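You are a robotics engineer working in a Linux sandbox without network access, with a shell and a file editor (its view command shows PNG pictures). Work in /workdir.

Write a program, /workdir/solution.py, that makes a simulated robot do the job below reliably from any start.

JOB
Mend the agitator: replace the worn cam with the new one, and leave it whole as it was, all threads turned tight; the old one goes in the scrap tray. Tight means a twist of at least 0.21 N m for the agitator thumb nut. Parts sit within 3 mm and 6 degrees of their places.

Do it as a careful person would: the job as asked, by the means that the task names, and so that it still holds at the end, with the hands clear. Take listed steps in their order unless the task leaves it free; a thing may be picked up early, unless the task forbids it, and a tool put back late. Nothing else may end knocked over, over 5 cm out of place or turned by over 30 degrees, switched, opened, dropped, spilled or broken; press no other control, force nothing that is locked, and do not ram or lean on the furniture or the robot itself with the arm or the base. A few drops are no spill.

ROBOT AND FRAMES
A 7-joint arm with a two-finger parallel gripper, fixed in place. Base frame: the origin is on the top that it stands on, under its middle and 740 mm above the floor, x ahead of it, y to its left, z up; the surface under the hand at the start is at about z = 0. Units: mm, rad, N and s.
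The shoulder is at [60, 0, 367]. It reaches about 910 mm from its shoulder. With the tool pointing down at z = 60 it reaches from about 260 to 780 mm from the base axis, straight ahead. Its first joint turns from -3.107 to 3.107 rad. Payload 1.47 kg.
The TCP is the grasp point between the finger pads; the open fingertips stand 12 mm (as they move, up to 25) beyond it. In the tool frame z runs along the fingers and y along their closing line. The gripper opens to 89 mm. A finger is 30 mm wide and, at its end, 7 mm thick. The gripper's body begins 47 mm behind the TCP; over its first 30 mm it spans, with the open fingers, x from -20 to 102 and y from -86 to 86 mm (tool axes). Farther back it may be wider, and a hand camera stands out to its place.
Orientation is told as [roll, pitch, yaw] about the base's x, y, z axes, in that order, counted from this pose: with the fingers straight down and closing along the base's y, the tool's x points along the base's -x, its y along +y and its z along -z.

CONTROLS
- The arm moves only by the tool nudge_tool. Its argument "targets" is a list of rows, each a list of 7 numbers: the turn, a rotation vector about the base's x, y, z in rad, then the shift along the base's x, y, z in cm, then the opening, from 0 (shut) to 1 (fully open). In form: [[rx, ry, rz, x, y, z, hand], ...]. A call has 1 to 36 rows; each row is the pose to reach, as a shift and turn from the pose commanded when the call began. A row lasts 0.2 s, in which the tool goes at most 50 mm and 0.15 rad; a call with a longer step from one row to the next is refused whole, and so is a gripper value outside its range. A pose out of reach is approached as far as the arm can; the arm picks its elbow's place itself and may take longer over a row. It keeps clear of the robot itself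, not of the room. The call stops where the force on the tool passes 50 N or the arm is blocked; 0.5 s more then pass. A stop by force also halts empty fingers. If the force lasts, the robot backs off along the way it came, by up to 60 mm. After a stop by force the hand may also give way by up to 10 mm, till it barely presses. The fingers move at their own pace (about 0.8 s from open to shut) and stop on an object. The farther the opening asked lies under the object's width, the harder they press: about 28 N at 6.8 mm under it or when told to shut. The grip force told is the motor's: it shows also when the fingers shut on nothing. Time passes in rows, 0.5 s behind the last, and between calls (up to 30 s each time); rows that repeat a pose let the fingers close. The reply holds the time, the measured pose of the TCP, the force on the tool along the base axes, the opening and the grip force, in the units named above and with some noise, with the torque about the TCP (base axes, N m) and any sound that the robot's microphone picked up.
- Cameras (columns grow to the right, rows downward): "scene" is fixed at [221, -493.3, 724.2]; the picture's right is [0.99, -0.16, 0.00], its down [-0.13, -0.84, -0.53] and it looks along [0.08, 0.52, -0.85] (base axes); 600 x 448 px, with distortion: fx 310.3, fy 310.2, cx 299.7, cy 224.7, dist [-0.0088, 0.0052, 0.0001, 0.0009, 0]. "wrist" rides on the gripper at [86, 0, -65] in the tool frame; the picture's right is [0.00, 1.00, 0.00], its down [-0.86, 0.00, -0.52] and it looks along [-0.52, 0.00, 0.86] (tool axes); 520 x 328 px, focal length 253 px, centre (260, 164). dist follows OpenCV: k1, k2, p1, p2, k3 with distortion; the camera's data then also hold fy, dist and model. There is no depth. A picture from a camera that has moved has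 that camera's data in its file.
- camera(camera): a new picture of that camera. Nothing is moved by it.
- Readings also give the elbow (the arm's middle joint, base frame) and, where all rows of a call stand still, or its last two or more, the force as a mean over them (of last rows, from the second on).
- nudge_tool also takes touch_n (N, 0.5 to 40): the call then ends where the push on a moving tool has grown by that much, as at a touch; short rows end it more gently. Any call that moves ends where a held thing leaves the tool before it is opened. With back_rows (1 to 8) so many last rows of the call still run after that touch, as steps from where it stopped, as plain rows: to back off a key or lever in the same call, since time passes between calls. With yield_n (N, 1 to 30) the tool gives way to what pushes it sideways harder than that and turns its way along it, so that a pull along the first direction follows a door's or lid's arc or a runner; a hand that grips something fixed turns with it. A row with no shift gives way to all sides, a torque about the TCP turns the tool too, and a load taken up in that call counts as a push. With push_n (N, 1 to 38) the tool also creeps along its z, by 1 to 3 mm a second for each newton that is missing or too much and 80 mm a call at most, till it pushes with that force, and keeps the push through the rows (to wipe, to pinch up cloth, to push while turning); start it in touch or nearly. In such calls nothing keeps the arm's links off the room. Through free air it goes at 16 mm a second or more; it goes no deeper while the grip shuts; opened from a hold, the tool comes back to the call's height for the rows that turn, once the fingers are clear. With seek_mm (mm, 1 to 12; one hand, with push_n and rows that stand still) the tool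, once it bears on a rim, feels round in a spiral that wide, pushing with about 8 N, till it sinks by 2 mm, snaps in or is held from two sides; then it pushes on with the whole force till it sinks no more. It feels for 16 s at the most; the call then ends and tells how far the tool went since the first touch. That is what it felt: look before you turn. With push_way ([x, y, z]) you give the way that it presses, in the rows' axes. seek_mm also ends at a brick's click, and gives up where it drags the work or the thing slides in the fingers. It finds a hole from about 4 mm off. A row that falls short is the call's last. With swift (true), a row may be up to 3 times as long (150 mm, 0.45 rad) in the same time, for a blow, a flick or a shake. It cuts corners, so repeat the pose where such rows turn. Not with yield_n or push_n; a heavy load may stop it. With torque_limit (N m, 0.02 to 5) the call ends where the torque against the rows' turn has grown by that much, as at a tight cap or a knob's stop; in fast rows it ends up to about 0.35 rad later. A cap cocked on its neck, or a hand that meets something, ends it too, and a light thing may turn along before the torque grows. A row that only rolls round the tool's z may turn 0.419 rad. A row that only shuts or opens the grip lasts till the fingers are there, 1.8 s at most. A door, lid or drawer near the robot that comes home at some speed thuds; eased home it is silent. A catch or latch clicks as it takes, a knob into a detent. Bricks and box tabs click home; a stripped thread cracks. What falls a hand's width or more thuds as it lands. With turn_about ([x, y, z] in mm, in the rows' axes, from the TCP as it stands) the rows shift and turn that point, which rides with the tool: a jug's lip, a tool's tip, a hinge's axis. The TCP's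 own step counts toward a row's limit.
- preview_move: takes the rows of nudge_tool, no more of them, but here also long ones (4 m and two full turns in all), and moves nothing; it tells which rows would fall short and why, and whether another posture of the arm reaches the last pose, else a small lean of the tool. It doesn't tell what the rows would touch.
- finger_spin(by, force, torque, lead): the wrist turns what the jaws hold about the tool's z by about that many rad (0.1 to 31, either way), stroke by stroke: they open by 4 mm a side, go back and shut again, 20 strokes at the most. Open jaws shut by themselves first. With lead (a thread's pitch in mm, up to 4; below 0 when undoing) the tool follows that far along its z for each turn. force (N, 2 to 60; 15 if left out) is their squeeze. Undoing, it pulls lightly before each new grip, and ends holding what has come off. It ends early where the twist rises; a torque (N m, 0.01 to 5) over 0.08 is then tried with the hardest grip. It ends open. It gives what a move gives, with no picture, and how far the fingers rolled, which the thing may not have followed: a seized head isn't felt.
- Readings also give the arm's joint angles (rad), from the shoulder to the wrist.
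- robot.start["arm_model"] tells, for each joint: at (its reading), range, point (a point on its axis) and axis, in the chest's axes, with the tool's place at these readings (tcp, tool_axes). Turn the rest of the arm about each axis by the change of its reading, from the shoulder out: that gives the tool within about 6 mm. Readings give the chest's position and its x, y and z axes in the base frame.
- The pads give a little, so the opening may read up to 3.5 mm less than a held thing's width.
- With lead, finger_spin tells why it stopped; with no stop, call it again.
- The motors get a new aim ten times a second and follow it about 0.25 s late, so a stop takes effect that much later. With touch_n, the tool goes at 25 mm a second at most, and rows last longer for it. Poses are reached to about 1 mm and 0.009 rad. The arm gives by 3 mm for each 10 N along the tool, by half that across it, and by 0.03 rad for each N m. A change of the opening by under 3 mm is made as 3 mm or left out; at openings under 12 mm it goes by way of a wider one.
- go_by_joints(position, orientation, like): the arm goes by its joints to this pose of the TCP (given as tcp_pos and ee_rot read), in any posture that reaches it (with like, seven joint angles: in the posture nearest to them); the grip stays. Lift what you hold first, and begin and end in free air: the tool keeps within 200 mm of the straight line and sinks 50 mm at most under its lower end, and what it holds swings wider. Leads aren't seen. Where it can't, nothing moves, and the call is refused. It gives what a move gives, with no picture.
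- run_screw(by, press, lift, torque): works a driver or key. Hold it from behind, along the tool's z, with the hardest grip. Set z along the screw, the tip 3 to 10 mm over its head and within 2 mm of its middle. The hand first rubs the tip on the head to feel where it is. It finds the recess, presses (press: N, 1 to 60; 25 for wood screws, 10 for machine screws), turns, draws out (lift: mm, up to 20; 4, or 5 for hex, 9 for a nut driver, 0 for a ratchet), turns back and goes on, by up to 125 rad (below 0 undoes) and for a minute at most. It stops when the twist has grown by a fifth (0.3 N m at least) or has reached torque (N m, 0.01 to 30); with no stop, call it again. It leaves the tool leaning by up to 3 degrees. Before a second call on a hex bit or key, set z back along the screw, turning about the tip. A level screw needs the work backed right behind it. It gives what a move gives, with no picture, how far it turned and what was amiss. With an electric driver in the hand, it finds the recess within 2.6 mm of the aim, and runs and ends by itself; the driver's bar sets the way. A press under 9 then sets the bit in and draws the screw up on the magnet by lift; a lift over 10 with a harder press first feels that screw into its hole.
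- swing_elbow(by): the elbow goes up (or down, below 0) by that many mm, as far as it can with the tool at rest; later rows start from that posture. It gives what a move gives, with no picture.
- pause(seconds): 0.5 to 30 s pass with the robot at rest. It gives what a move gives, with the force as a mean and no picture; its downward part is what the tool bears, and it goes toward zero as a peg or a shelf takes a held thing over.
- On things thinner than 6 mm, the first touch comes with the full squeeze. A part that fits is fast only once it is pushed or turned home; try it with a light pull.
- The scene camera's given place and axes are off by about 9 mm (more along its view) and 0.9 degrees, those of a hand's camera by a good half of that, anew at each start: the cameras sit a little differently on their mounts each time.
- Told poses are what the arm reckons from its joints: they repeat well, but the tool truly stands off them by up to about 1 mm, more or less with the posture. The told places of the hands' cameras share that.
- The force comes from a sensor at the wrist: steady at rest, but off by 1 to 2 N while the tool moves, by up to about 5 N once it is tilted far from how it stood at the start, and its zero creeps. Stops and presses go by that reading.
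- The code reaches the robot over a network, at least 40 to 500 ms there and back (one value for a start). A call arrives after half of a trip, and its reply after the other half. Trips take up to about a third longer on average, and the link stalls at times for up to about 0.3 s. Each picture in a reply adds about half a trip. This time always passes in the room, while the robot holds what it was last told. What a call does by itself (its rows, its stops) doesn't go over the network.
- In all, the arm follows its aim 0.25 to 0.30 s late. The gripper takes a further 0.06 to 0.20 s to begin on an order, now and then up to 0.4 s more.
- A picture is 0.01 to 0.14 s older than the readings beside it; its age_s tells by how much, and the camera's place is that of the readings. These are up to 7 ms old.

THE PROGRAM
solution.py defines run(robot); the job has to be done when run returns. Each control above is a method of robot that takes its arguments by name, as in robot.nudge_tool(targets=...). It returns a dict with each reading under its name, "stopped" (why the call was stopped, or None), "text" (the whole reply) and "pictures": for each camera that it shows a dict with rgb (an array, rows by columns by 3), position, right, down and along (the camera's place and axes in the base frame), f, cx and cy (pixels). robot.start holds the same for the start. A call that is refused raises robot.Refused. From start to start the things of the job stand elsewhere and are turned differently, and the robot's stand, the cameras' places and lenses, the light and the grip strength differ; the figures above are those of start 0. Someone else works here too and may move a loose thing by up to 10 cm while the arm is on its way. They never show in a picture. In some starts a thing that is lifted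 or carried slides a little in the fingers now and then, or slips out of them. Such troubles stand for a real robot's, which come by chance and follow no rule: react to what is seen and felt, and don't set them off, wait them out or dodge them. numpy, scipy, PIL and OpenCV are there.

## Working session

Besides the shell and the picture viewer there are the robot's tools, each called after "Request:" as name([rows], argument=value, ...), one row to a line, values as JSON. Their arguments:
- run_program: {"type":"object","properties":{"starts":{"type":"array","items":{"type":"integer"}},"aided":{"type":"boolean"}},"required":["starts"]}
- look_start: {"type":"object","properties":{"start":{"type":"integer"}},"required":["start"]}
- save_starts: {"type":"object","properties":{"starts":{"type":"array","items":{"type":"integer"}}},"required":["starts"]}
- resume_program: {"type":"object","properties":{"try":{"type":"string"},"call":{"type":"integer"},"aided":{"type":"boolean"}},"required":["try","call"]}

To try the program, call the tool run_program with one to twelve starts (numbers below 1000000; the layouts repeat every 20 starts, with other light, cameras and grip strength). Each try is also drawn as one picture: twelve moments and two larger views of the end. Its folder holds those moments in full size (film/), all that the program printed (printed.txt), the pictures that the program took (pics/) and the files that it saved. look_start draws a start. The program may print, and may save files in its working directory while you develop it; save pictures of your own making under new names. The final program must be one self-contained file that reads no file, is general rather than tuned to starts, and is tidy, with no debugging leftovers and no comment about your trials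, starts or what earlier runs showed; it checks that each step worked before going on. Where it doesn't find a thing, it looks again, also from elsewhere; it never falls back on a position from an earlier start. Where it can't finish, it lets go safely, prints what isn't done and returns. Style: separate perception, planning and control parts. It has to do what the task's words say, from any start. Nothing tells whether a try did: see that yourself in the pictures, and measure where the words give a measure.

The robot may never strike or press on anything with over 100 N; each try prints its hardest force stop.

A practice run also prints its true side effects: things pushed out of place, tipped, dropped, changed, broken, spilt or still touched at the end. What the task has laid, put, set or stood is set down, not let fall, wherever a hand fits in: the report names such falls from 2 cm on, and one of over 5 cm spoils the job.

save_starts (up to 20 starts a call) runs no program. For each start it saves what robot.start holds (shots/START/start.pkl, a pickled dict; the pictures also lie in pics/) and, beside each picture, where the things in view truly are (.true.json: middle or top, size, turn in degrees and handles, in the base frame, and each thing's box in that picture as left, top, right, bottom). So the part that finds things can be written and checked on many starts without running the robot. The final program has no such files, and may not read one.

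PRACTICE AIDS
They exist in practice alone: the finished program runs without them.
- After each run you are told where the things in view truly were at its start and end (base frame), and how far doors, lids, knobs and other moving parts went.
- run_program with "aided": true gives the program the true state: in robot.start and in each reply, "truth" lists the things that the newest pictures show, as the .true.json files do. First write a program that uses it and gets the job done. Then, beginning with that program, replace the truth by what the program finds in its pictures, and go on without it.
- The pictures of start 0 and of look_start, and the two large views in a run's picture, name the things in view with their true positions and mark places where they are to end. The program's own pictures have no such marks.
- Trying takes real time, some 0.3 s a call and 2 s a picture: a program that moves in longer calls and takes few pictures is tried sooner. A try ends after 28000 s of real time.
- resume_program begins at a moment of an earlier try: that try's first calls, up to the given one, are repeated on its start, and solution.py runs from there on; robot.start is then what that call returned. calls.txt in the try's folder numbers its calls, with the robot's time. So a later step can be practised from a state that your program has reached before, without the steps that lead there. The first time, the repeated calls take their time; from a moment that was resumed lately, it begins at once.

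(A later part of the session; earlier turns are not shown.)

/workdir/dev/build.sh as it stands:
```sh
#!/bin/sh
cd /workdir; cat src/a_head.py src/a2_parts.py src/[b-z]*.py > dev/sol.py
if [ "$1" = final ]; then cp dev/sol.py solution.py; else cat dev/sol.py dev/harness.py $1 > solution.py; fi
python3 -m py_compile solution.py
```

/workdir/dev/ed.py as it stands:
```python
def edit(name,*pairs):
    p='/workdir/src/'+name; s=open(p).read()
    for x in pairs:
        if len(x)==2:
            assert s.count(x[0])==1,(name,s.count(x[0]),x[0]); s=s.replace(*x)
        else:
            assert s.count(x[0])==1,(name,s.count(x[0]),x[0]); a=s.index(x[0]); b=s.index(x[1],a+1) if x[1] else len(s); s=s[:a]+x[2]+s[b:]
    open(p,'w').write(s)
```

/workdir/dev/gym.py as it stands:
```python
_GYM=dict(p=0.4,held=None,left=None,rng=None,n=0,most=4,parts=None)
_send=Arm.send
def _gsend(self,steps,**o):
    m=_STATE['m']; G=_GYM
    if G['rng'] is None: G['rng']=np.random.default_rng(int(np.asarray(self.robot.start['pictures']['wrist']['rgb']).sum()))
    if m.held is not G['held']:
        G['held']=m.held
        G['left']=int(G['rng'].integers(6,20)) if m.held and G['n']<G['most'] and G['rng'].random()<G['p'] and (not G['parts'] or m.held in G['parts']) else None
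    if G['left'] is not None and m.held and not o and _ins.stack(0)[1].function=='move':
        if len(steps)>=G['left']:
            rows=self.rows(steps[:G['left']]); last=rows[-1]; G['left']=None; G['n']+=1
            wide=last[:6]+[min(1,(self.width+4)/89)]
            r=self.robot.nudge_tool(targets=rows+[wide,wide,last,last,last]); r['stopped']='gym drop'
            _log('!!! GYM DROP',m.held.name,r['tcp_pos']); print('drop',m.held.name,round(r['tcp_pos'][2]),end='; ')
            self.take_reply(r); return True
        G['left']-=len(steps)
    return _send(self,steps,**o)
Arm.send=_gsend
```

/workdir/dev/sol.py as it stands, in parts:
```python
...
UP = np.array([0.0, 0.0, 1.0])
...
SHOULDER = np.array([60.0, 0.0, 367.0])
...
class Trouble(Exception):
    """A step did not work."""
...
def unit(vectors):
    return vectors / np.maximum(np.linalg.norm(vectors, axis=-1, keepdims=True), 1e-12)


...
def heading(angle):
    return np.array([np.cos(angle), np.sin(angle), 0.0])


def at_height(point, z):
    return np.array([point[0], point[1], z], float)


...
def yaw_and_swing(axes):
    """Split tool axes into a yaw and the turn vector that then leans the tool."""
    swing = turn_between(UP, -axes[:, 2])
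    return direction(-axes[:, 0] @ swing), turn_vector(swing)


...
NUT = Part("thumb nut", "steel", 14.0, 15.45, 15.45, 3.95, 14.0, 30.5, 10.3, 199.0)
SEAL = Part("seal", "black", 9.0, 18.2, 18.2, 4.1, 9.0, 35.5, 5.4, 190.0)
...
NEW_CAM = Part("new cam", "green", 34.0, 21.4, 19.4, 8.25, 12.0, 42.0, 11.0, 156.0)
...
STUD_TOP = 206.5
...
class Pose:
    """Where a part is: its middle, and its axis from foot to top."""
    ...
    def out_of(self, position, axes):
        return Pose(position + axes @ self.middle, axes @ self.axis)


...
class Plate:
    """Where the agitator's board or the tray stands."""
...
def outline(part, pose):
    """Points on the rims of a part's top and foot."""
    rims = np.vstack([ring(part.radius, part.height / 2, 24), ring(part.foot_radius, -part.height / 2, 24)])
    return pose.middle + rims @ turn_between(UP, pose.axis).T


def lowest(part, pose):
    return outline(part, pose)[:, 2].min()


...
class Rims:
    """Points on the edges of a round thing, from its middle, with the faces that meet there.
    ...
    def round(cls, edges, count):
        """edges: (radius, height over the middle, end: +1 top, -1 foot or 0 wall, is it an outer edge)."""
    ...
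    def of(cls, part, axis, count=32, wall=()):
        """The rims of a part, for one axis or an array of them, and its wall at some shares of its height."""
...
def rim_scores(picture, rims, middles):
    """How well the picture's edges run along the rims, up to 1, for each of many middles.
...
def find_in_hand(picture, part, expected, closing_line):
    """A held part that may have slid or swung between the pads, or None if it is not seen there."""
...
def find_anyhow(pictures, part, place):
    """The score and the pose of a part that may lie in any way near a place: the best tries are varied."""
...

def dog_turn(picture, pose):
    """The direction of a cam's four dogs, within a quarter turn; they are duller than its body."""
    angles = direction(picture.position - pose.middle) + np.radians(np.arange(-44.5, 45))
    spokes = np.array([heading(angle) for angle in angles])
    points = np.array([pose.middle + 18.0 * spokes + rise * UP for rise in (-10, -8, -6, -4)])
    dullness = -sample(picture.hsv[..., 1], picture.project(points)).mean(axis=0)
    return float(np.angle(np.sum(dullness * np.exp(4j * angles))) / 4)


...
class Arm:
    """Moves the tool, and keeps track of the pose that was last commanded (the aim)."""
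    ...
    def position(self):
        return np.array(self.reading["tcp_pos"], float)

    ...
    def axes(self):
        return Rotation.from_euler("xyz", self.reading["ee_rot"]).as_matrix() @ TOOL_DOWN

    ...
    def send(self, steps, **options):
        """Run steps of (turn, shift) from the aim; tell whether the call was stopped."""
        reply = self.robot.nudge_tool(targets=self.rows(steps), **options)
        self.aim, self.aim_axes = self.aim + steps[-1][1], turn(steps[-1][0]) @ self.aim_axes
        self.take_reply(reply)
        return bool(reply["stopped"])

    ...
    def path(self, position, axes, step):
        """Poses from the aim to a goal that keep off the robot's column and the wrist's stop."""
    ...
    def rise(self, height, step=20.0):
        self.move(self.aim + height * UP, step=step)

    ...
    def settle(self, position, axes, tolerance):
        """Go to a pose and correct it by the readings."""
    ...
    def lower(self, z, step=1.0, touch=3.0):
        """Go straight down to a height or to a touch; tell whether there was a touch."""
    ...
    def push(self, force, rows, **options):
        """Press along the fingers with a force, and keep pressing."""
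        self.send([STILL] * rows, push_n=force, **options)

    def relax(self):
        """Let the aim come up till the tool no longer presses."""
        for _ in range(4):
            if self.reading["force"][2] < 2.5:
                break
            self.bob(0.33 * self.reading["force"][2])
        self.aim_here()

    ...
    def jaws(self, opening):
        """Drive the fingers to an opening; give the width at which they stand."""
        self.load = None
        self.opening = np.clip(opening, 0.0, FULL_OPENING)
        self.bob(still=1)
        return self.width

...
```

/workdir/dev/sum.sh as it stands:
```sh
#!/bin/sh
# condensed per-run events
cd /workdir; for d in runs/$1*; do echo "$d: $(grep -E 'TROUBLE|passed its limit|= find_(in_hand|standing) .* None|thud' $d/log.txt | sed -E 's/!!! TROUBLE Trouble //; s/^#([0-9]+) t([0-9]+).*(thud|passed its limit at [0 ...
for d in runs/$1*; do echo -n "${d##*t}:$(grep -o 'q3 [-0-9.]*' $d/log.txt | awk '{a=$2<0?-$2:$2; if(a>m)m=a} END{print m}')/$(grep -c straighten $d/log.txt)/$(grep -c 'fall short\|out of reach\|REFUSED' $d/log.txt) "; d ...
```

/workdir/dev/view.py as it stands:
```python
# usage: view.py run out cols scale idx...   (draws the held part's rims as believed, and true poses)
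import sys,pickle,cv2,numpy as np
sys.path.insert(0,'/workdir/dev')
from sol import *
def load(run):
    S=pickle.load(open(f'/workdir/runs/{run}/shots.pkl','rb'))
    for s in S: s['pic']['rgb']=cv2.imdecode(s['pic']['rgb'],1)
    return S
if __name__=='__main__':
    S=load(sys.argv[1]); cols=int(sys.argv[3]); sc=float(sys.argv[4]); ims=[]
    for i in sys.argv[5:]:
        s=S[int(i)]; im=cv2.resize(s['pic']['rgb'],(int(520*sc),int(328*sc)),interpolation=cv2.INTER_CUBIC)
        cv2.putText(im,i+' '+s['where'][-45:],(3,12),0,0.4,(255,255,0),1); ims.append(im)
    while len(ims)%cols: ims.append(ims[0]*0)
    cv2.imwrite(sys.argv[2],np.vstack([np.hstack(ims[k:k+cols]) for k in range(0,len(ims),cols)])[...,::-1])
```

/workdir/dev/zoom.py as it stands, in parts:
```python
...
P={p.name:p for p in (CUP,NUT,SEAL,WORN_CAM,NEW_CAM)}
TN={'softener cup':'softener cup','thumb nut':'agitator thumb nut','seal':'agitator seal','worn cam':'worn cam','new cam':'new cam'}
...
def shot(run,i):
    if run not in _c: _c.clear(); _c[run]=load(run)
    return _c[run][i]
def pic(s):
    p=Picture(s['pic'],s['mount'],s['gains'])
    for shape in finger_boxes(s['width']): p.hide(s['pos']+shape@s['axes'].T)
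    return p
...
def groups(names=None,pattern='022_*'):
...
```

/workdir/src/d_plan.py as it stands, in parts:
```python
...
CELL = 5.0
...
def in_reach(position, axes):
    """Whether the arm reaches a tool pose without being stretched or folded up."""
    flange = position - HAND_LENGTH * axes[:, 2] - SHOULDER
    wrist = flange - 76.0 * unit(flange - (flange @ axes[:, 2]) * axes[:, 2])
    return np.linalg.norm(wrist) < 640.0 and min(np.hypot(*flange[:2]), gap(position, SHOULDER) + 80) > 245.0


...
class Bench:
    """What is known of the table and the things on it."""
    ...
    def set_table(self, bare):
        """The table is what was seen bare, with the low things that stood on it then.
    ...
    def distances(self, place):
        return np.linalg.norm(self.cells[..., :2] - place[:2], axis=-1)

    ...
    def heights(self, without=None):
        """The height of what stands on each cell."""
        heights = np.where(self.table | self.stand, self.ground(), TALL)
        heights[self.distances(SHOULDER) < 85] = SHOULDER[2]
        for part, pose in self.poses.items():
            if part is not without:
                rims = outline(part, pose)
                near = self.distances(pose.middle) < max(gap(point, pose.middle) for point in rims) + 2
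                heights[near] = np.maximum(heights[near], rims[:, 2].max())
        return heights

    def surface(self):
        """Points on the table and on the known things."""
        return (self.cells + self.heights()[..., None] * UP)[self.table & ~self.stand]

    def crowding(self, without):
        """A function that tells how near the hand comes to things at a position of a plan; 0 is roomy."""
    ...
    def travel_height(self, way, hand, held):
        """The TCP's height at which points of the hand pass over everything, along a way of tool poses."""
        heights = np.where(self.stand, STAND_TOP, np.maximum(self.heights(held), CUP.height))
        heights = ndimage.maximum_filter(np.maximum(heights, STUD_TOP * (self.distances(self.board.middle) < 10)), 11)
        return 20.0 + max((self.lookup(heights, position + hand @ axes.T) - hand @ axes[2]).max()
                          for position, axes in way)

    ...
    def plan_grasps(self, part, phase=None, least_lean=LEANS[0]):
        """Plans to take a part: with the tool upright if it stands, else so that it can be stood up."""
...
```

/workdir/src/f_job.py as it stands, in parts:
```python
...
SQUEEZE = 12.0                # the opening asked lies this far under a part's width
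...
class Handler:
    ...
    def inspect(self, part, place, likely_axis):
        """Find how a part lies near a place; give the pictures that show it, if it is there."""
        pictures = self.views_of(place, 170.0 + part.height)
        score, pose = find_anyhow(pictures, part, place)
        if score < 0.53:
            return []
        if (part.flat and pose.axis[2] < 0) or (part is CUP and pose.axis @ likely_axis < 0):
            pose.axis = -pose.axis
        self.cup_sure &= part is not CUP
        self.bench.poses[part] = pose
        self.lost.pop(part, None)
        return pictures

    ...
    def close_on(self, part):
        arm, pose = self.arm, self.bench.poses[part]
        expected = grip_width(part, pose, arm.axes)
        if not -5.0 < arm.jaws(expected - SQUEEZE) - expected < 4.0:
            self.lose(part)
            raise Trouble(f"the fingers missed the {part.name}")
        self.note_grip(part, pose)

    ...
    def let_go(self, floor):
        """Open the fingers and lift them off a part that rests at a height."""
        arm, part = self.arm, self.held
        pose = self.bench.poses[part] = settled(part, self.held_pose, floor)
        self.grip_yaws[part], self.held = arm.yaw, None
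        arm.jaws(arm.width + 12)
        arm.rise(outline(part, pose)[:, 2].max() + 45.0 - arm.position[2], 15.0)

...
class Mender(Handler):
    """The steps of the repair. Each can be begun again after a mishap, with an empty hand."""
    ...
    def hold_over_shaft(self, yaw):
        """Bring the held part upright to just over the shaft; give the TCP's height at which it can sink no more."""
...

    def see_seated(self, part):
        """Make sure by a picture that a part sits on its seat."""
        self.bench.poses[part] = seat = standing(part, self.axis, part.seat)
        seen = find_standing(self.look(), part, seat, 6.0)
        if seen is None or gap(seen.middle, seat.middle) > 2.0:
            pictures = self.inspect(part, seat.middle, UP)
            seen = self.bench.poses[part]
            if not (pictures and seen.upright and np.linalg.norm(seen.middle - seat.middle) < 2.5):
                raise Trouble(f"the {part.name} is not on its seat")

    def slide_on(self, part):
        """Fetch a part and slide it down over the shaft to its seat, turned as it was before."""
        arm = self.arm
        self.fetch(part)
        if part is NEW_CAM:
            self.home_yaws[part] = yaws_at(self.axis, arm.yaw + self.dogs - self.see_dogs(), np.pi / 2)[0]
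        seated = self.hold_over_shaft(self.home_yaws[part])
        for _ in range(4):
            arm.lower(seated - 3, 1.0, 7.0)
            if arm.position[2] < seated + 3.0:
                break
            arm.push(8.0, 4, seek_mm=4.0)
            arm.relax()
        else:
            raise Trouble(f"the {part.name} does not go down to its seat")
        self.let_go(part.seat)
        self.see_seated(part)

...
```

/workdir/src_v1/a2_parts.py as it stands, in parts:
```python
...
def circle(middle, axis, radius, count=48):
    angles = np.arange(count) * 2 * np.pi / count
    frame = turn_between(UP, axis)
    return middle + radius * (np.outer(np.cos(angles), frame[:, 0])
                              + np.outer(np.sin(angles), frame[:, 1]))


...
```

View /tmp/a.png

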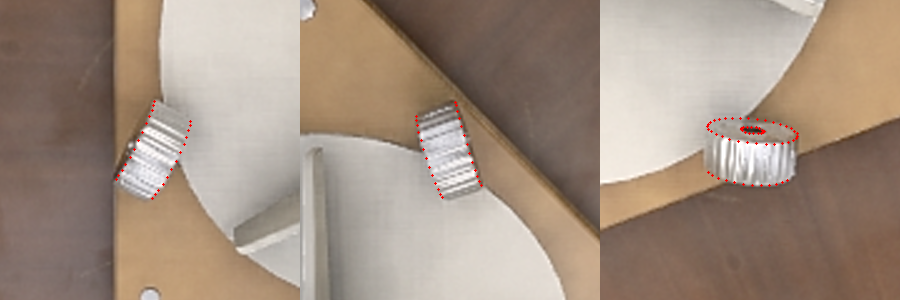

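```bash
cd /workdir && python3 - <<'E'
import sys; sys.path.insert(0,'dev')
from ed import edit
edit('f_job.py',('''        if not -5.0 < arm.jaws(expected - SQUEEZE) - expected < 4.0:
''','''        askew = np.ptp(outline(part, pose) @ arm.axes[:, 1])
        if not expected - 5.0 < arm.jaws(expected - SQUEEZE) < askew + 3.5:
'''),
('''        if score < 0.53:
            return []
''','''        if score < 0.53 or not self.bench.can_rest(part, pose) or is_look_alike(pictures, part, pose, score):
            return []
'''))
edit('d_plan.py',('''    def surface(self):''','''    def can_rest(self, part, pose):
        """Whether a part in a pose neither floats nor is sunk in the table."""
        under = self.distances(pose.middle) < np.hypot(part.radius, part.height / 2) + CELL
        return -4.0 < lowest(part, pose) < self.heights(part)[under].max() + 10.0

    def surface(self):'''),
('''        heights[self.distances(SHOULDER) < 85] = SHOULDER[2]
''','''        heights[self.distances(SHOULDER) < 85] = SHOULDER[2]
        heights[self.distances(self.board.middle) < CELL] = STUD_TOP
'''),
('''        heights = ndimage.maximum_filter(np.maximum(heights, STUD_TOP * (self.distances(self.board.middle) < 10)), 11)
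''','''        heights = ndimage.maximum_filter(heights, 11)
'''))
edit('c_find.py',('''def dog_turn(''','''def is_look_alike(pictures, part, pose, score):
    """Whether the seal fits better where the nut seems to be, or the nut where the seal seems to be."""
    if not part.flat:
        return False
    rival_score, rival = find_anyhow(pictures, SEAL if part is NUT else NUT, pose.middle)
    return rival_score > score and np.linalg.norm(rival.middle - pose.middle) < 9.5


def dog_turn('''))
E
dev/build.sh
cat > dev/t_rival.py <<'E'
import sys; sys.path.insert(0,'/workdir/dev')
from zoom import *
for run,part,g,b,far,near in groups(['seal','thumb nut']):
    if not near: continue
    c=np.array(g['truth']['centre']); s,p=find_anyhow(near,part,c)
    r=SEAL if part is NUT else NUT
    s2,p2=find_anyhow(near,r,p.middle)
    print(run[-2:],part.name[-4:],f"t{g['truth']['tilt']} true {s:.2f} low {lowest(part,p):.1f} rest {b.can_rest(part,p)} | rival {s2:.2f} d {np.linalg.norm(p2.middle-p.middle):.1f}")
near=[pic(shot('033_start126',i)) for i in (18,19,20)]
for part in (NUT,SEAL): print(part.name,find_anyhow(near,part,np.array([407,42,200.])))
E
python3 dev/t_rival.py
cat > dev/x8.py <<'E'

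def run(robot):
    arm=Arm(robot); rng=np.random.default_rng(1); arm.opening=23.5
    p0,ax=arm.position,arm.axes
    def truth():
        r=robot.camera(camera='wrist')
        return [(t['centre'],t.get('yaw'),t.get('tilt')) for t in r['truth'] if 'seal' in t['name']]
    print(p0,truth())
    for mode in MODES:
        F=[]; stops=[]
        for k in range(50):
            if mode=='side': goal=np.array([217.3,-259.5,220.8])+heading(rng.uniform(0,7))*2.0
            else: goal=np.array([217.3,-259.5,216.8])+heading(rng.uniform(0,7))*0.3
            arm.send([(np.zeros(3),at_height(goal,220.8)-arm.aim)])
            s=arm.send([(np.zeros(3),goal-arm.aim)]*20); F.append(arm.reading['force'])
            if s:
                stops.append((k,arm.reading['stopped'][15:80],truth()))
                if arm.width<30 or stops[-1][2][0][2]>8: print(mode,stops); return
        F=np.array(F); print(mode,'side',np.median(np.hypot(F[:,0],F[:,1])),'Fz',np.median(F[:,2]),stops,truth())
E
(cat dev/sol.py dev/x8.py; echo "MODES=['side','press']") > solution.py
```

```text
20  nut t180 true 0.96 low 0.1 rest True | rival 0.15 d 3.9
20 seal t0 true 0.78 low -1.4 rest True | rival 0.20 d 25.4
21  nut t90 true 0.60 low 16.1 rest True | rival 0.13 d 33.2
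21 seal t90 true 0.67 low 1.0 rest True | rival 0.41 d 28.9
22  nut t180 true 0.98 low -0.2 rest True | rival 0.24 d 24.6
22 seal t31 true 0.84 low 0.9 rest True | rival 0.64 d 2.4
23  nut t0 true 0.97 low -0.0 rest True | rival 0.21 d 23.1
23 seal t166 true 0.78 low 17.0 rest True | rival 0.54 d 4.5
25  nut t180 true 0.98 low -0.3 rest True | rival 0.12 d 4.6
25 seal t18 true 0.91 low 18.8 rest True | rival 0.73 d 19.1
26  nut t158 true 0.81 low 16.8 rest True | rival 0.10 d 32.5
26 seal t0 true 0.88 low 0.1 rest True | rival 0.55 d 3.0
27  nut t180 true 0.94 low 0.3 rest True | rival 0.24 d 3.2
27 seal t90 true 0.76 low 0.6 rest True | rival 0.40 d 4.8
28  nut t9 true 0.84 low 15.4 rest True | rival 0.16 d 22.1
28 seal t0 true 0.89 low -0.4 rest True | rival 0.59 d 2.7
29  nut t90 true 0.79 low 16.0 rest True | rival 0.12 d 24.8
29 seal t0 true 0.84 low 1.1 rest True | rival 0.50 d 3.2
30  nut t0 true 0.95 low 0.4 rest True | rival 0.41 d 3.5
30 seal t0 true 0.89 low 0.4 rest True | rival 0.55 d 3.0
31  nut t180 true 0.95 low 15.9 rest True | rival 0.17 d 22.8
31 seal t23 true 0.91 low 17.1 rest True | rival 0.43 d 30.1
32  nut t161 true 0.83 low 15.5 rest True | rival 0.18 d 16.6
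32 seal t180 true 0.85 low 0.8 rest True | rival 0.53 d 2.5
thumb nut (np.float64(0.6387270094480272), Pose(middle=array([407.63,  42.47, 200.93]), axis=array([-0.08, -0.03, -1.  ])))
seal (np.float64(0.8498377852110369), Pose(middle=array([407.57,  42.23, 195.69]), axis=array([-0.01,  0.02, -1.  ])))
```

Request:
resume_program(try="033_start159", call=261, aided=true)

```text
start 159: the program ran to its end; ended at 1003 s after 203 calls; force stops 0; side effects: ag seal is still touched; picture: runs/034_start159/film.png
truly, at the start (base frame, mm): agitator base middle [218.0, -260.0, 86.0], turned -90.0 degrees; agitator auger middle [218.0, -260.0, 131.0], turned -90.0 degrees; new cam middle [209.0, -514.0, 17.0], turned -65.0 degrees; softener cup middle [218.0, -260.0, 214.0], turned -90.0 degrees; scrap top [304.0, -23.0, 4.0], turned -81.0 degrees
truly, at the end (base frame, mm): agitator base middle [218.0, -260.0, 86.0], turned -90.0 degrees; agitator auger middle [218.0, -260.0, 131.0], turned -90.0 degrees; new cam middle [218.0, -260.0, 173.0], turned -72.0 degrees; agitator seal middle [209.0, -249.0, 210.0], turned -97.0 degrees; agitator thumb nut middle [283.0, -451.0, 7.0], turned -63.0 degrees; softener cup middle [412.0, -245.0, 38.0], turned -66.0 degrees; worn cam middle [306.0, -24.0, 21.0], turned -24.0 degrees; scrap top [304.0, -23.0, 4.0], turned -81.0 degrees; scrap tray middle [304.0, -23.0, 15.0], turned -81.0 degrees
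[ 217.  -258.9  218.6] [([218.0, -259.0, 195.0], -89.0, 0)]
side side 3.4705188846139645 Fz -0.4 [] [([219.0, -260.0, 197.0], -89.0, 0)]
press side 0.565685424949238 Fz -0.1 [] [([209.0, -249.0, 210.0], -97.0, 24)]
```

```bash
cd /workdir && for d in runs/033*; do grep -E 'slide_on>(lower|push) |snap_cup>(push|bob|feel_cup_floor>lower) ' $d/log.txt | sed -E 's/^#[0-9]+ t[0-9.]+ .*>([a-z])[a-z]+ p\[[-0-9.]+, [-0-9.]+, ([0-9.]+)\].* w([0-9]+)\.[0-9]\/.*q7 [-0-9.]+/\3\1\2/; s/ STOP.*heard: snap/!/; s/ +heard: snap/!/; s/ .*//' | tr '\n' ' '; echo; done
```

```text
43l220.1 43l213.2 43p202.9 43l202.8 43l202.8 34l226.3 34p219.1 34l219.2 56l243.2 56l240.8 0l248.0 0p247.7 0p247.6 0p246.8! 
43l220.0 43l202.5 43l202.5 34l218.6 34l218.6 57l244.9 57l242.5 0l247.3 0p247.1 0p247.1 0p246.1! 
43l220.9 43l220.9 43p202.2 43l202.1 43l202.1 36l219.4 57l244.0 57l241.0 0l246.5 0p246.3 0p245.1! 
42l234.4 42p202.6 42l202.6 42l202.6 34l218.4 57l244.6 57l241.0 0l247.3 0p247.1 0p247.0 0p246.0! 
43l220.0 43l202.2 35l218.0 35l218.0 56l244.1 56l241.4 0l247.3 0p247.0 0p246.2! 
42l220.6 42l203.1 34l226.6 34p219.2 34l219.2 57l243.7 57l241.1 0l247.0 0p246.9 0p245.9! 
42l220.7 42l203.0 35l235.5 35p219.7 35l219.7 57l244.8 57l242.6 0l247.5 0p247.4 0p247.2 0p246.4! 
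42l233.7 42p202.0 42l202.0 42l202.0 34l219.6 56l243.4 56l241.0 0l247.5 0p247.4 0p247.1 0p246.3! 
42l220.5 42l203.1 35l219.7 57l244.5 57l241.5 0l247.5 0p247.4 0p247.3 0p246.3! 
43l220.9 43l203.6 34l218.6 58l244.3 58l241.9 0l246.8 0p246.6 0p246.9 0p245.7! 
42l220.6 42l203.2 34l219.9 57l244.6 57l241.7 57l241.8 0l247.2 0p247.1 0p247.1 0p245.9! 
43l220.1 43l202.3 35l225.8 35p218.5 35l218.6 58l244.3 58l240.8 0l247.2 0p247.0 0p246.1! 
```

```bash
cd /workdir && python3 - <<'E'
import sys; sys.path.insert(0,'dev')
from ed import edit
edit('f_job.py',('''        seated = self.hold_over_shaft(self.home_yaws[part])
''','''        self.let_go(part.seat)
''','''        self.work_down(self.hold_over_shaft(self.home_yaws[part]))
'''),
('''    def see_seated(''','''    def work_down(self, seated):
        """Lower the held part along the shaft, feeling for the way where it catches.

        The rubber seal springs out of the jaws if it is pressed on the cam, so it stops just short.
        """
        arm = self.arm
        goal, force = (seated + 2.5, 3.0) if self.held is SEAL else (seated - 3.0, 7.0)
        for _ in range(4):
            if arm.lower(goal, 1.0, force) and arm.position[2] > seated + 3.5:
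                arm.push(force, 4, seek_mm=4.0)
                arm.relax()
            if arm.position[2] <= seated + 3.5:
                return
        raise Trouble(f"the {self.held.name} does not go down to its seat")

    def see_seated('''))
E
dev/build.sh
cat > dev/x9.py <<'E'

def run(robot):
    m=Mender(robot); arm=m.arm; rng=np.random.default_rng(1); arm.opening=23.5; m.held=SEAL
    ax=arm.axes
    def truth():
        r=robot.camera(camera='wrist')
        return [(t['centre'],t.get('yaw'),t.get('tilt')) for t in r['truth'] if 'seal' in t['name']]
    out=[]
    for k in range(60):
        try:
            arm.rise(238-arm.position[2],8.0)
            arm.settle(np.array([217.4,-259.6,238])+heading(rng.uniform(0,7))*1.3,ax,0.5)
            t=arm.reading['time']; m.work_down(218.2)
            out.append(f"{arm.position[2]-218:.1f}/{arm.reading['time']-t:.0f}")
        except Trouble as e: print(k,e,truth()); break
    print(*out,truth())
E
cat dev/sol.py dev/x9.py > solution.py
```

```text
(no output)
```

Request:
resume_program(try="033_start159", call=261, aided=true)

```text
start 159: the program ran to its end; ended at 1187 s after 358 calls; force stops 0; side effects: ag seal is still touched; picture: runs/035_start159/film.png
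truly, at the start (base frame, mm): agitator base middle [218.0, -260.0, 86.0], turned -90.0 degrees; agitator auger middle [218.0, -260.0, 131.0], turned -90.0 degrees; new cam middle [209.0, -514.0, 17.0], turned -65.0 degrees; softener cup middle [218.0, -260.0, 214.0], turned -90.0 degrees; scrap top [304.0, -23.0, 4.0], turned -81.0 degrees
truly, at the end (base frame, mm): agitator base middle [218.0, -260.0, 86.0], turned -90.0 degrees; agitator auger middle [218.0, -260.0, 131.0], turned -90.0 degrees; new cam middle [218.0, -260.0, 173.0], turned -89.0 degrees; agitator seal middle [218.0, -260.0, 195.0], turned -88.0 degrees; agitator thumb nut middle [283.0, -451.0, 7.0], turned -63.0 degrees; softener cup middle [412.0, -245.0, 38.0], turned -66.0 degrees; worn cam middle [306.0, -24.0, 21.0], turned -24.0 degrees; scrap top [304.0, -23.0, 4.0], turned -81.0 degrees; scrap tray middle [304.0, -23.0, 15.0], turned -81.0 degrees
0.4/12 0.4/11 0.5/8 0.4/13 0.4/7 2.9/8 3.2/8 0.3/8 0.4/8 0.3/11 3.0/8 0.2/12 0.2/8 3.3/9 0.4/9 0.2/11 0.3/17 0.2/11 0.1/11 0.2/9 0.2/9 2.4/4 3.4/7 0.2/10 2.9/8 3.1/8 -0.1/8 1.8/4 0.0/7 -0.1/8 2.8/8 -0.1/11 3.0/8 0.0/8 -0.1/12 0.0/7 0.0/8 -0.1/9 0.1/12 -0.2/11 -0.2/9 -0.1/8 2.9/8 -0.2/11 -0.3/9 -0.3/13 -0.3/7 -0.5/11 -0.4/8 -0.5/14 2.7/8 3.1/8 -0.4/9 -0.4/9 -0.7/8 -0.6/11 3.0/8 -0.6/9 -0.8/13 -0.7/7 [([218.0, -260.0, 195.0], -88.0, 0)]
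```

```bash
cd /workdir && dev/build.sh dev/gym.py
```

```text
(no output)
```

Request:
run_program(starts=[140,141,142,143,144,145,146,148,151,152], aided=true)

```text
start 140: the program ran to its end; ended at 1678 s after 1163 calls; force stops 0; side effects: ag cup on the floor; picture: runs/036_start140/film.png
truly, at the start (base frame, mm): agitator base middle [318.0, -160.0, 86.0], turned -90.0 degrees; agitator auger middle [318.0, -160.0, 131.0], turned -90.0 degrees; new cam middle [342.0, -390.0, 17.0], turned 63.0 degrees; softener cup middle [318.0, -160.0, 214.0], turned -90.0 degrees; scrap top [231.0, 85.0, 4.0], turned -97.0 degrees
truly, at the end (base frame, mm): agitator base middle [318.0, -160.0, 86.0], turned -90.0 degrees; agitator auger middle [317.0, -160.0, 131.0], turned -89.0 degrees; new cam middle [318.0, -160.0, 173.0], turned 83.0 degrees; agitator seal middle [318.0, -160.0, 195.0], turned -13.0 degrees; agitator thumb nut middle [318.0, -160.0, 206.0], turned 50.0 degrees; worn cam middle [231.0, 82.0, 21.0], turned -76.0 degrees; scrap top [229.0, 86.0, 4.0], turned -98.0 degrees
drop worn cam 275; drop seal 254; drop softener cup 298; drop softener cup 265; Stopped: the softener cup was not found. Not done: press the softener cup home.

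start 141: the program ran to its end; ended at 1365 s after 896 calls; force stops 0; side effects: ag cam on the floor; picture: runs/036_start141/film.png
truly, at the start (base frame, mm): agitator base middle [268.0, 490.0, 86.0], turned -90.0 degrees; agitator auger middle [268.0, 490.0, 131.0], turned -90.0 degrees; new cam middle [287.0, 322.0, 17.0], turned -179.0 degrees; softener cup middle [268.0, 490.0, 214.0], turned -90.0 degrees; scrap top [118.0, 713.0, 4.0], turned -61.0 degrees
truly, at the end (base frame, mm): agitator base middle [268.0, 490.0, 86.0], turned -90.0 degrees; agitator auger middle [267.0, 489.0, 131.0], turned -90.0 degrees; agitator seal middle [463.0, 516.0, 5.0], turned -92.0 degrees; agitator thumb nut middle [458.0, 426.0, 7.0], turned -61.0 degrees; softener cup middle [73.0, 490.0, 38.0], turned -69.0 degrees; worn cam middle [128.0, 701.0, 21.0], turned -96.0 degrees; scrap top [118.0, 713.0, 4.0], turned -61.0 degrees; scrap tray middle [118.0, 713.0, 15.0], turned -61.0 degrees
drop new cam 276; Stopped: the new cam was not found. Not done: fit the new cam; put the seal back; tighten the thumb nut; press the softener cup home.

start 142: the program ran to its end; ended at 865 s after 555 calls; force stops 0; side effects: none; picture: runs/036_start142/film.png
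truly, at the start (base frame, mm): agitator base middle [318.0, -560.0, 86.0], turned -90.0 degrees; agitator auger middle [318.0, -560.0, 131.0], turned -90.0 degrees; new cam middle [232.0, -766.0, 17.0], turned -20.0 degrees; softener cup middle [318.0, -560.0, 214.0], turned -90.0 degrees; scrap top [278.0, -259.0, 4.0], turned -55.0 degrees
truly, at the end (base frame, mm): agitator base middle [318.0, -561.0, 86.0], turned -90.0 degrees; agitator auger middle [318.0, -560.0, 131.0], turned -90.0 degrees; new cam middle [749.0, -303.0, 21.0], turned -44.0 degrees; agitator seal middle [394.0, -375.0, 5.0], turned -85.0 degrees; agitator thumb nut middle [340.0, -469.0, 27.0], turned -90.0 degrees; softener cup middle [123.0, -561.0, 38.0], turned -108.0 degrees; worn cam middle [279.0, -258.0, 21.0], turned -141.0 degrees; scrap top [277.0, -258.0, 4.0], turned -55.0 degrees
drop thumb nut 256; drop worn cam 274; drop worn cam 136; drop new cam 274; Stopped: the arm finds no way to take the new cam. Not done: fit the new cam; put the seal back; tighten the thumb nut; press the softener cup home.

start 143: the program ran to its end; ended at 1234 s after 797 calls; force stops 0; side effects: none; picture: runs/036_start143/film.png
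truly, at the start (base frame, mm): agitator base middle [490.0, -268.0, 86.0], turned -180.0 degrees; agitator auger middle [490.0, -268.0, 131.0], turned -180.0 degrees; new cam middle [309.0, -202.0, 17.0], turned -31.0 degrees; softener cup middle [490.0, -268.0, 214.0], turned -180.0 degrees; scrap top [755.0, -163.0, 4.0], turned 161.0 degrees
truly, at the end (base frame, mm): agitator base middle [490.0, -268.0, 86.0], turned -180.0 degrees; agitator auger middle [490.0, -268.0, 131.0], turned -180.0 degrees; softener cup middle [490.0, -268.0, 214.0], turned -179.0 degrees; worn cam middle [753.0, -165.0, 21.0], turned 93.0 degrees; scrap top [755.0, -163.0, 4.0], turned 161.0 degrees; leaflet middle [250.0, -528.0, 133.0], turned 174.0 degrees; scrap tray middle [755.0, -163.0, 15.0], turned 161.0 degrees
drop new cam 204; drop new cam 170; drop new cam 174; The agitator is mended.

start 144: the program ran to its end; ended at 830 s after 387 calls; force stops 0; side effects: none; picture: runs/036_start144/film.png
truly, at the start (base frame, mm): agitator base middle [465.0, 15.0, 86.0], turned -135.0 degrees; agitator auger middle [465.0, 15.0, 131.0], turned -135.0 degrees; new cam middle [309.0, -147.0, 17.0], turned -114.0 degrees; softener cup middle [465.0, 15.0, 214.0], turned -135.0 degrees; scrap top [720.0, 259.0, 4.0], turned -111.0 degrees; leaflet middle [487.0, -413.0, 133.0], turned -125.0 degrees
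truly, at the end (base frame, mm): agitator base middle [465.0, 15.0, 86.0], turned -135.0 degrees; agitator auger middle [466.0, 15.0, 131.0], turned -135.0 degrees; softener cup middle [466.0, 15.0, 214.0], turned -135.0 degrees; worn cam middle [723.0, 258.0, 21.0], turned -141.0 degrees; scrap top [720.0, 259.0, 4.0], turned -111.0 degrees
The agitator is mended.

start 145: the program ran to its end; ended at 1166 s after 632 calls; force stops 0; side effects: none; picture: runs/036_start145/film.png
truly, at the start (base frame, mm): agitator base middle [460.0, 318.0, 86.0], turned 0.0 degrees; agitator auger middle [460.0, 318.0, 131.0], turned 0.0 degrees; new cam middle [711.0, 167.0, 17.0], turned -67.0 degrees; softener cup middle [460.0, 318.0, 214.0], turned 0.0 degrees; scrap top [222.0, 393.0, 4.0], turned 35.0 degrees
truly, at the end (base frame, mm): agitator base middle [460.0, 318.0, 86.0], turned 0.0 degrees; agitator auger middle [461.0, 318.0, 131.0], turned 0.0 degrees; softener cup middle [461.0, 318.0, 214.0], turned -1.0 degrees; worn cam middle [218.0, 398.0, 25.0], turned 34.0 degrees; scrap top [220.0, 396.0, 4.0], turned 37.0 degrees; scrap tray middle [220.0, 396.0, 15.0], turned 37.0 degrees
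drop thumb nut 146; drop worn cam 251; drop worn cam 274; drop new cam 276; The agitator is mended.

start 146: the program ran to its end; ended at 1214 s after 778 calls; force stops 0; side effects: none; picture: runs/036_start146/film.png
truly, at the start (base frame, mm): agitator base middle [409.0, 41.0, 86.0], turned -45.0 degrees; agitator auger middle [409.0, 41.0, 131.0], turned -45.0 degrees; new cam middle [546.0, -171.0, 17.0], turned -2.0 degrees; softener cup middle [409.0, 41.0, 214.0], turned -45.0 degrees; scrap top [255.0, 326.0, 4.0], turned -58.0 degrees
truly, at the end (base frame, mm): agitator base middle [408.0, 41.0, 86.0], turned -45.0 degrees; agitator auger middle [409.0, 40.0, 131.0], turned -44.0 degrees; softener cup middle [409.0, 40.0, 214.0], turned -34.0 degrees; worn cam middle [256.0, 326.0, 21.0], turned -16.0 degrees; scrap top [255.0, 326.0, 4.0], turned -58.0 degrees
drop seal 254; drop thumb nut 256; drop thumb nut 220; drop softener cup 300; The agitator is mended.

start 148: the program ran to its end; ended at 942 s after 614 calls; force stops 0; side effects: none; picture: runs/036_start148/film.png
truly, at the start (base frame, mm): agitator base middle [536.0, 228.0, 86.0], turned -135.0 degrees; agitator auger middle [536.0, 228.0, 131.0], turned -135.0 degrees; new cam middle [324.0, 144.0, 17.0], turned -36.0 degrees; softener cup middle [536.0, 228.0, 214.0], turned -135.0 degrees; scrap top [624.0, 494.0, 4.0], turned -171.0 degrees; leaflet middle [490.0, -269.0, 133.0], turned -132.0 degrees
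truly, at the end (base frame, mm): agitator base middle [536.0, 227.0, 86.0], turned -135.0 degrees; agitator auger middle [537.0, 228.0, 131.0], turned -135.0 degrees; softener cup middle [537.0, 228.0, 214.0], turned -136.0 degrees; worn cam middle [613.0, 479.0, 21.0], turned -134.0 degrees; scrap top [624.0, 494.0, 4.0], turned -171.0 degrees; scrap tray middle [624.0, 494.0, 15.0], turned -171.0 degrees
drop thumb nut 219; drop worn cam 258; drop seal 185; drop seal 255; The agitator is mended.

start 151: the program ran to its end; ended at 1282 s after 693 calls; force stops 0; side effects: none; picture: runs/036_start151/film.png
truly, at the start (base frame, mm): agitator base middle [338.0, -30.0, 86.0], turned -45.0 degrees; agitator auger middle [338.0, -30.0, 131.0], turned -45.0 degrees; new cam middle [387.0, -265.0, 17.0], turned -69.0 degrees; softener cup middle [338.0, -30.0, 214.0], turned -45.0 degrees; scrap top [171.0, 247.0, 4.0], turned -66.0 degrees
truly, at the end (base frame, mm): agitator base middle [338.0, -30.0, 86.0], turned -45.0 degrees; agitator auger middle [339.0, -30.0, 131.0], turned -45.0 degrees; softener cup middle [339.0, -30.0, 214.0], turned -115.0 degrees; worn cam middle [171.0, 279.0, 21.0], turned 31.0 degrees; scrap top [171.0, 247.0, 4.0], turned -66.0 degrees
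drop new cam 169; The agitator is mended.

start 152: the program ran to its end; ended at 721 s after 390 calls; force stops 0; side effects: none; picture: runs/036_start152/film.png
truly, at the start (base frame, mm): agitator base middle [318.0, -260.0, 86.0], turned -90.0 degrees; agitator auger middle [318.0, -260.0, 131.0], turned -90.0 degrees; new cam middle [320.0, -448.0, 17.0], turned 163.0 degrees; softener cup middle [318.0, -260.0, 214.0], turned -90.0 degrees; scrap top [414.0, 11.0, 4.0], turned -102.0 degrees
truly, at the end (base frame, mm): agitator base middle [318.0, -260.0, 86.0], turned -90.0 degrees; agitator auger middle [318.0, -260.0, 131.0], turned -90.0 degrees; new cam middle [319.0, -260.0, 173.0], turned 177.0 degrees; agitator seal middle [658.0, -410.0, 5.0], turned 94.0 degrees; agitator thumb nut middle [514.0, -260.0, 7.0], turned -30.0 degrees; softener cup middle [670.0, 53.0, 29.0], turned -42.0 degrees; worn cam middle [415.0, 10.0, 21.0], turned -52.0 degrees; scrap top [414.0, 11.0, 4.0], turned -102.0 degrees; leaflet middle [537.0, -645.0, 133.0], turned -88.0 degrees; scrap tray middle [414.0, 11.0, 15.0], turned -102.0 degrees
drop softener cup 297; drop seal 254; Stopped: the arm finds no way to take the seal. Not done: put the seal back; tighten the thumb nut; press the softener cup home.
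```

```bash
cd /workdir && python3 - <<'E'
import cv2,numpy as np
ims=[]
for r,b,p in (('152',(318,-260),(658,-410)),('142',(318,-560),(749,-303))):
    im=cv2.resize(cv2.imread(f'runs/036_start{r}/map.png'),None,fx=1.5,fy=1.5,interpolation=0)
    cv2.circle(im,(int((p[0]-b[0]+750)/5*1.5),int((300-(p[1]-b[1]+750)/5)*1.5)),8,(0,0,255),1); ims.append(im)
cv2.imwrite('/tmp/a.png',np.hstack(ims))
E
grep -B8 -m1 'no way to take' runs/036_start152/log.txt | cut -c1-220 | grep -v '^#[0-9]* t'; grep -B5 -m1 'no way to take' runs/036_start142/log.txt | cut -c1-220| grep -v '^#[0-9]* t'; dev/sum.sh 036 | sed -E 's/#[0-9]+ thud;//g; s/a part slipped out of the fingers [a-z_>]*;/S;/g' | cut -c1-400
```

```text
#347 PREVIEW slide_on>fetch>pick_up>locate>look_at>approach>can_reach every row is in reach
   = approach  Plan(c2.1 [ 606.   -341.83   78.31] yaw2.23 lean0.60 o89)   0.2s 
#352 PIC 47 slide_on>fetch>pick_up>locate>look_at>look
   = find_standing seal [ 657.4  -408.95    8.63] ax[0. 0. 1.] | TRUE [658.0, -410.0, 5.0] y94.0 t0 err [-0.6   1.05  3.63] 0.3s sc0.64
!!! TROUBLE Trouble the arm finds no way to take the seal slide_on>fetch>pick_up>approach
   = approach  Plan(c3.9 [ 632.24 -353.45  305.93] yaw0.41 lean-0.30 o89)   0.2s 
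#468 PIC 64 slide_on>fetch>pick_up>locate>inspect>views_of>look_at>look
   = fit_pose new cam [ 748.45 -302.56   19.8 ] ax[0.65 0.76 0.09] | TRUE [749.0, -303.0, 21.0] y-44.0 t86 err [-0.55  0.44 -1.2 ] 0.0s 
   = find_anyhow new cam (0.644, [ 748.45 -302.56   19.8 ] ax[0.65 0.76 0.09]) | TRUE [749.0, -303.0, 21.0] y-44.0 t86  1.1s 
!!! TROUBLE Trouble the arm finds no way to take the new cam slide_on>fetch>pick_up>approach
runs/036_start140:  = find_standing seal None | TRUE [318.0, -160.0, 195.0] y-90.0 t0;S;S; = find_standing softener cup None | TRUE [544.0, -156.0, 38.0] y-74.0 t0;S;S;the softener cup was not found locate>search;the softener cup was not found locate>search;the softener cup was not found locate>search;the softener cup was not found locate>search;the softener cup was not found ;
runs/036_start141: S;the new cam was not found locate>search;the new cam was not found locate>search;the new cam was not found locate>search;the new cam was not found locate>search;the new cam was not found locate>search;the new cam was not found ;
runs/036_start142: S;S;S;S;the arm finds no way to take the new cam slide_on>fetch>pick_up;the arm finds no way to take the new cam slide_on>fetch>pick_up;the arm finds no way to take the new cam slide_on>fetch>pick_up;the arm finds no way to take the new cam slide_on>fetch>pick_up;the arm finds no way to take the new cam slide_on>fetch>pick_up;the arm finds no way to take the new cam ;
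runs/036_start143: S;S;S; = find_standing softener cup None | TRUE [439.0, -43.0, 38.0] y-157.0 t0;
runs/036_start144: 
runs/036_start145: S;S;S;S;
runs/036_start146: S;S;S;S;S;S;
runs/036_start148: S;S;S;S;
runs/036_start151:  = find_standing seal None | TRUE [338.0, -30.0, 195.0] y-45.0 t0;S; = find_standing seal None | TRUE [385.0, 282.0, 5.0] y16.0 t0;S;
runs/036_start152: S;S;S;the arm finds no way to take the seal slide_on>fetch>pick_up;the arm finds no way to take the seal slide_on>fetch>pick_up;the arm finds no way to take the seal slide_on>fetch>pick_up;the arm finds no way to take the seal slide_on>fetch>pick_up;the arm finds no way to take the seal slide_on>fetch>pick_up;the arm finds no way to take the seal slide_on>fetch>pick_up;the arm f
140:2.152/19/19 141:0.96/14/20 142:1.67/6/0 143:1.689/3/10 144:0.319/0/0 145:0.833/0/0 146:1.014/5/1 148:1.216/2/1 151:1.026/4/0 152:1.204/1/0 
```

View /tmp/a.png

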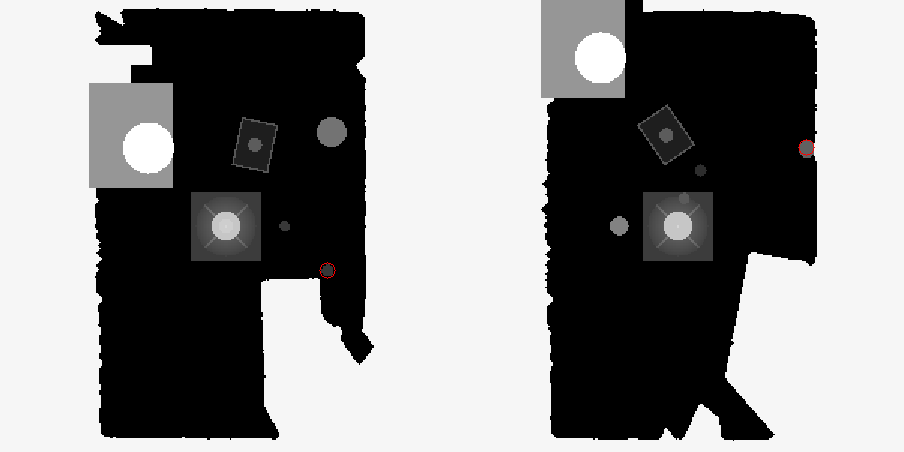

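```bash
cd /workdir && cat > dev/t_near.py <<'E'
import sys; sys.path.insert(0,'/workdir/dev')
from zoom import *
for r,c,part,pose in (('152',(318,-260),SEAL,Pose(np.array([657.4,-409,5]))),('142',(318,-560),NEW_CAM,Pose(np.array([748.45,-302.56,19.8]),unit(np.array([.65,.76,.09]))))):
    m=cv2.imread(f'/workdir/runs/036_start{r}/map.png',0)[::-1].T
    b=Bench(Plate(np.array([*c,0.]),0.0)); b.set_table((m<140)|(b.distances(b.board.middle)<100)); b.poses[part]=pose
    print(b.walls); cr=b.crowding(part); allp=[]
    b.ranked=lambda plans,*a: allp.extend(plans)
    b.plan_grasps(part)
    rows=[(cr(p,p.position),cr(p,p.over),in_reach(p.position,p.axes),in_reach(p.over+10*UP,p.axes),yaw_and_swing(p.axes)[0],np.arcsin(p.axes[2,0]),p.opening) for p in allp]
    print(np.array(sorted(rows)[:7]))
E
python3 dev/t_near.py
```

```text
[[ -inf -695.]
 [ 460.  710.]]
[[163.43 161.07   1.     1.     1.91   0.9   45.5 ]
 [164.83 162.51   1.     1.     1.91   0.8   45.5 ]
 [184.05 180.87   1.     1.     1.91   0.9   61.5 ]
 [197.58 193.75   1.     1.     1.91   0.7   45.5 ]
 [201.13 197.42   1.     1.     1.91   0.8   61.5 ]
 [357.63 350.53   1.     1.     1.91   0.6   45.5 ]
 [373.58 367.14   1.     1.     1.91   0.7   61.5 ]]
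[[ -inf -700.]
 [ 450.  705.]]
[[  inf   inf  0.    0.   -2.59 -0.6  52.  ]
 [  inf   inf  0.    0.   -2.59 -0.6  68.  ]
 [  inf   inf  0.    0.   -2.59 -0.5  52.  ]
 [  inf   inf  0.    0.   -2.59 -0.5  68.  ]
 [  inf   inf  0.    0.   -2.59 -0.4  52.  ]
 [  inf   inf  0.    0.   -2.59 -0.4  68.  ]
 [  inf   inf  0.    0.   -2.59 -0.3  52.  ]]
```

```bash
cd /workdir && cat > dev/t_marg.py <<'E'
import re,glob,sys,numpy as np
R={}
for d in sorted(glob.glob('/workdir/runs/'+sys.argv[1])):
    ctx=''
    try: L=open(d+'/log.txt').readlines()
    except OSError: continue
    for l in L:
        m=re.match(r'#\d+ PIC (\d+) (\S+)',l)
        if m: ctx=m[2].split('>')[-2]+('^' if 'lift_off' in m[2] else ''); i=m[1]
        m=re.match(r'   = find_standing (\w+ ?[a-z]*) .* sc([\d.]+)',l)
        if m: R.setdefault((m[1],ctx),[]).append((float(m[2]),d[-3:]+':'+i))
for k,v in sorted(R.items()):
    v=sorted(x for x in v if x[0]>0.15); print(*k,len(v),'med',v[len(v)//2][0],'low',*[f'{a}({b})' for a,b in v[:3]])
E
python3 dev/t_marg.py '03[136]*'; cat > dev/t_hand2.py <<'E'
import sys; sys.path.insert(0,'/workdir/dev')
from zoom import *
R={}
for d in sorted(glob.glob('/workdir/runs/'+sys.argv[1])):
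    for i,s in enumerate(pickle.load(open(d+'/shots.pkl','rb'))):
        if 'hold_over_shaft' in s['where']:
            s['pic']['rgb']=cv2.imdecode(s['pic']['rgb'],1); p=pic(s); part=P[s['held']]
            e=Pose(*s['grip']).out_of(s['pos'],s['axes']); f=find_in_hand(p,part,e,s['axes'][:,1])
            sc=rim_scores(p,Rims.of(part,f.axis),f.middle[None])[0] if f else 0
            t=[t for t in s['truth'] if t['name']==TN[part.name]]
            R.setdefault(part.name,[]).append((round(float(sc),2),d[-3:]+':'+str(i),round(float(np.linalg.norm(f.middle-t[0]['centre'])),1) if f and t else -1))
for k,v in R.items(): print(k,len(v),sorted(v)[:3],'maxerr',sorted(v,key=lambda x:-x[2])[:3])
E
python3 dev/t_hand2.py '03[136]*'
```

```text
new cam look_at 50 med 0.96 low 0.9(133:23) 0.91(144:23) 0.92(115:35)
new cam note_grip 49 med 0.85 low 0.69(115:54) 0.72(115:27) 0.72(115:42)
new cam park 13 med 0.9 low 0.8(115:29) 0.81(115:34) 0.82(115:39)
new cam pick_up 49 med 0.91 low 0.8(115:36) 0.81(115:31) 0.83(115:26)
new cam see_seated 32 med 0.74 low 0.59(125:32) 0.61(144:28) 0.63(117:28)
seal look_at 41 med 0.87 low 0.63(152:52) 0.64(152:47) 0.64(152:48)
seal note_grip 36 med 0.7 low 0.56(144:31) 0.57(131:35) 0.57(133:31)
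seal note_grip^ 34 med 0.54 low 0.42(140:14) 0.42(151:14) 0.45(114:14)
seal park 31 med 0.86 low 0.69(146:46) 0.7(119:65) 0.7(144:16)
seal pick_up 36 med 0.87 low 0.73(115:59) 0.73(144:30) 0.77(133:30)
seal see_seated 31 med 0.7 low 0.56(131:37) 0.6(135:33) 0.63(125:37)
softener cup look_at 36 med 0.97 low 0.87(151:75) 0.89(151:82) 0.92(128:15)
softener cup note_grip 36 med 0.72 low 0.56(144:41) 0.61(115:70) 0.62(128:17)
softener cup note_grip^ 34 med 0.68 low 0.54(115:8) 0.54(152:8) 0.6(121:8)
softener cup park 36 med 0.93 low 0.77(118:10) 0.78(140:10) 0.81(112:10)
softener cup pick_up 36 med 0.93 low 0.76(118:40) 0.8(114:40) 0.8(120:40)
softener cup see_seated 60 med 0.93 low 0.86(118:44) 0.87(133:43) 0.87(144:43)
thumb nut look_at 42 med 0.97 low 0.49(126:21) 0.51(126:35) 0.51(126:91)
thumb nut note_grip 38 med 0.85 low 0.79(113:54) 0.79(113:72) 0.79(144:36)
thumb nut note_grip^ 34 med 0.84 low 0.77(120:11) 0.77(142:11) 0.78(112:11)
thumb nut park 32 med 0.88 low 0.81(144:13) 0.84(125:13) 0.84(140:13)
thumb nut pick_up 43 med 0.88 low 0.35(126:22) 0.44(126:194) 0.45(126:36)
thumb nut see_seated 31 med 0.9 low 0.7(123:38) 0.72(124:38) 0.74(143:89)
worn cam look_at 38 med 0.95 low 0.75(140:31) 0.76(145:30) 0.85(115:23)
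worn cam note_grip 5 med 0.74 low 0.64(145:32) 0.74(119:35) 0.74(148:32)
worn cam note_grip^ 34 med 0.61 low 0.45(125:19) 0.48(140:18) 0.49(139:19)
worn cam pick_up 5 med 0.81 low 0.72(145:31) 0.76(148:31) 0.81(119:34)
new cam 32 [(0.57, '139:29', 1.7), (0.63, '148:40', 1.1), (0.64, '135:27', 0.6)] maxerr [(0.78, '112:27', 2.3), (0.73, '124:27', 2.2), (0.89, '126:152', 2.0)]
seal 31 [(0.39, '131:36', 3.3), (0.47, '123:32', 2.6), (0.5, '144:32', 0.8)] maxerr [(0.39, '131:36', 3.3), (0.47, '123:32', 2.6), (0.64, '140:62', 2.4)]
thumb nut 32 [(0.68, '122:42', 1.8), (0.69, '112:37', 1.3), (0.69, '159:37', 0.8)] maxerr [(0.78, '129:42', 2.9), (0.91, '113:73', 2.7), (0.86, '124:37', 2.4)]
softener cup 30 [(0.48, '115:71', 0.3), (0.49, '121:46', 0.7), (0.55, '128:67', 0.7)] maxerr [(0.6, '133:42', 1.4), (0.63, '113:78', 1.2), (0.6, '124:42', 1.2)]
```

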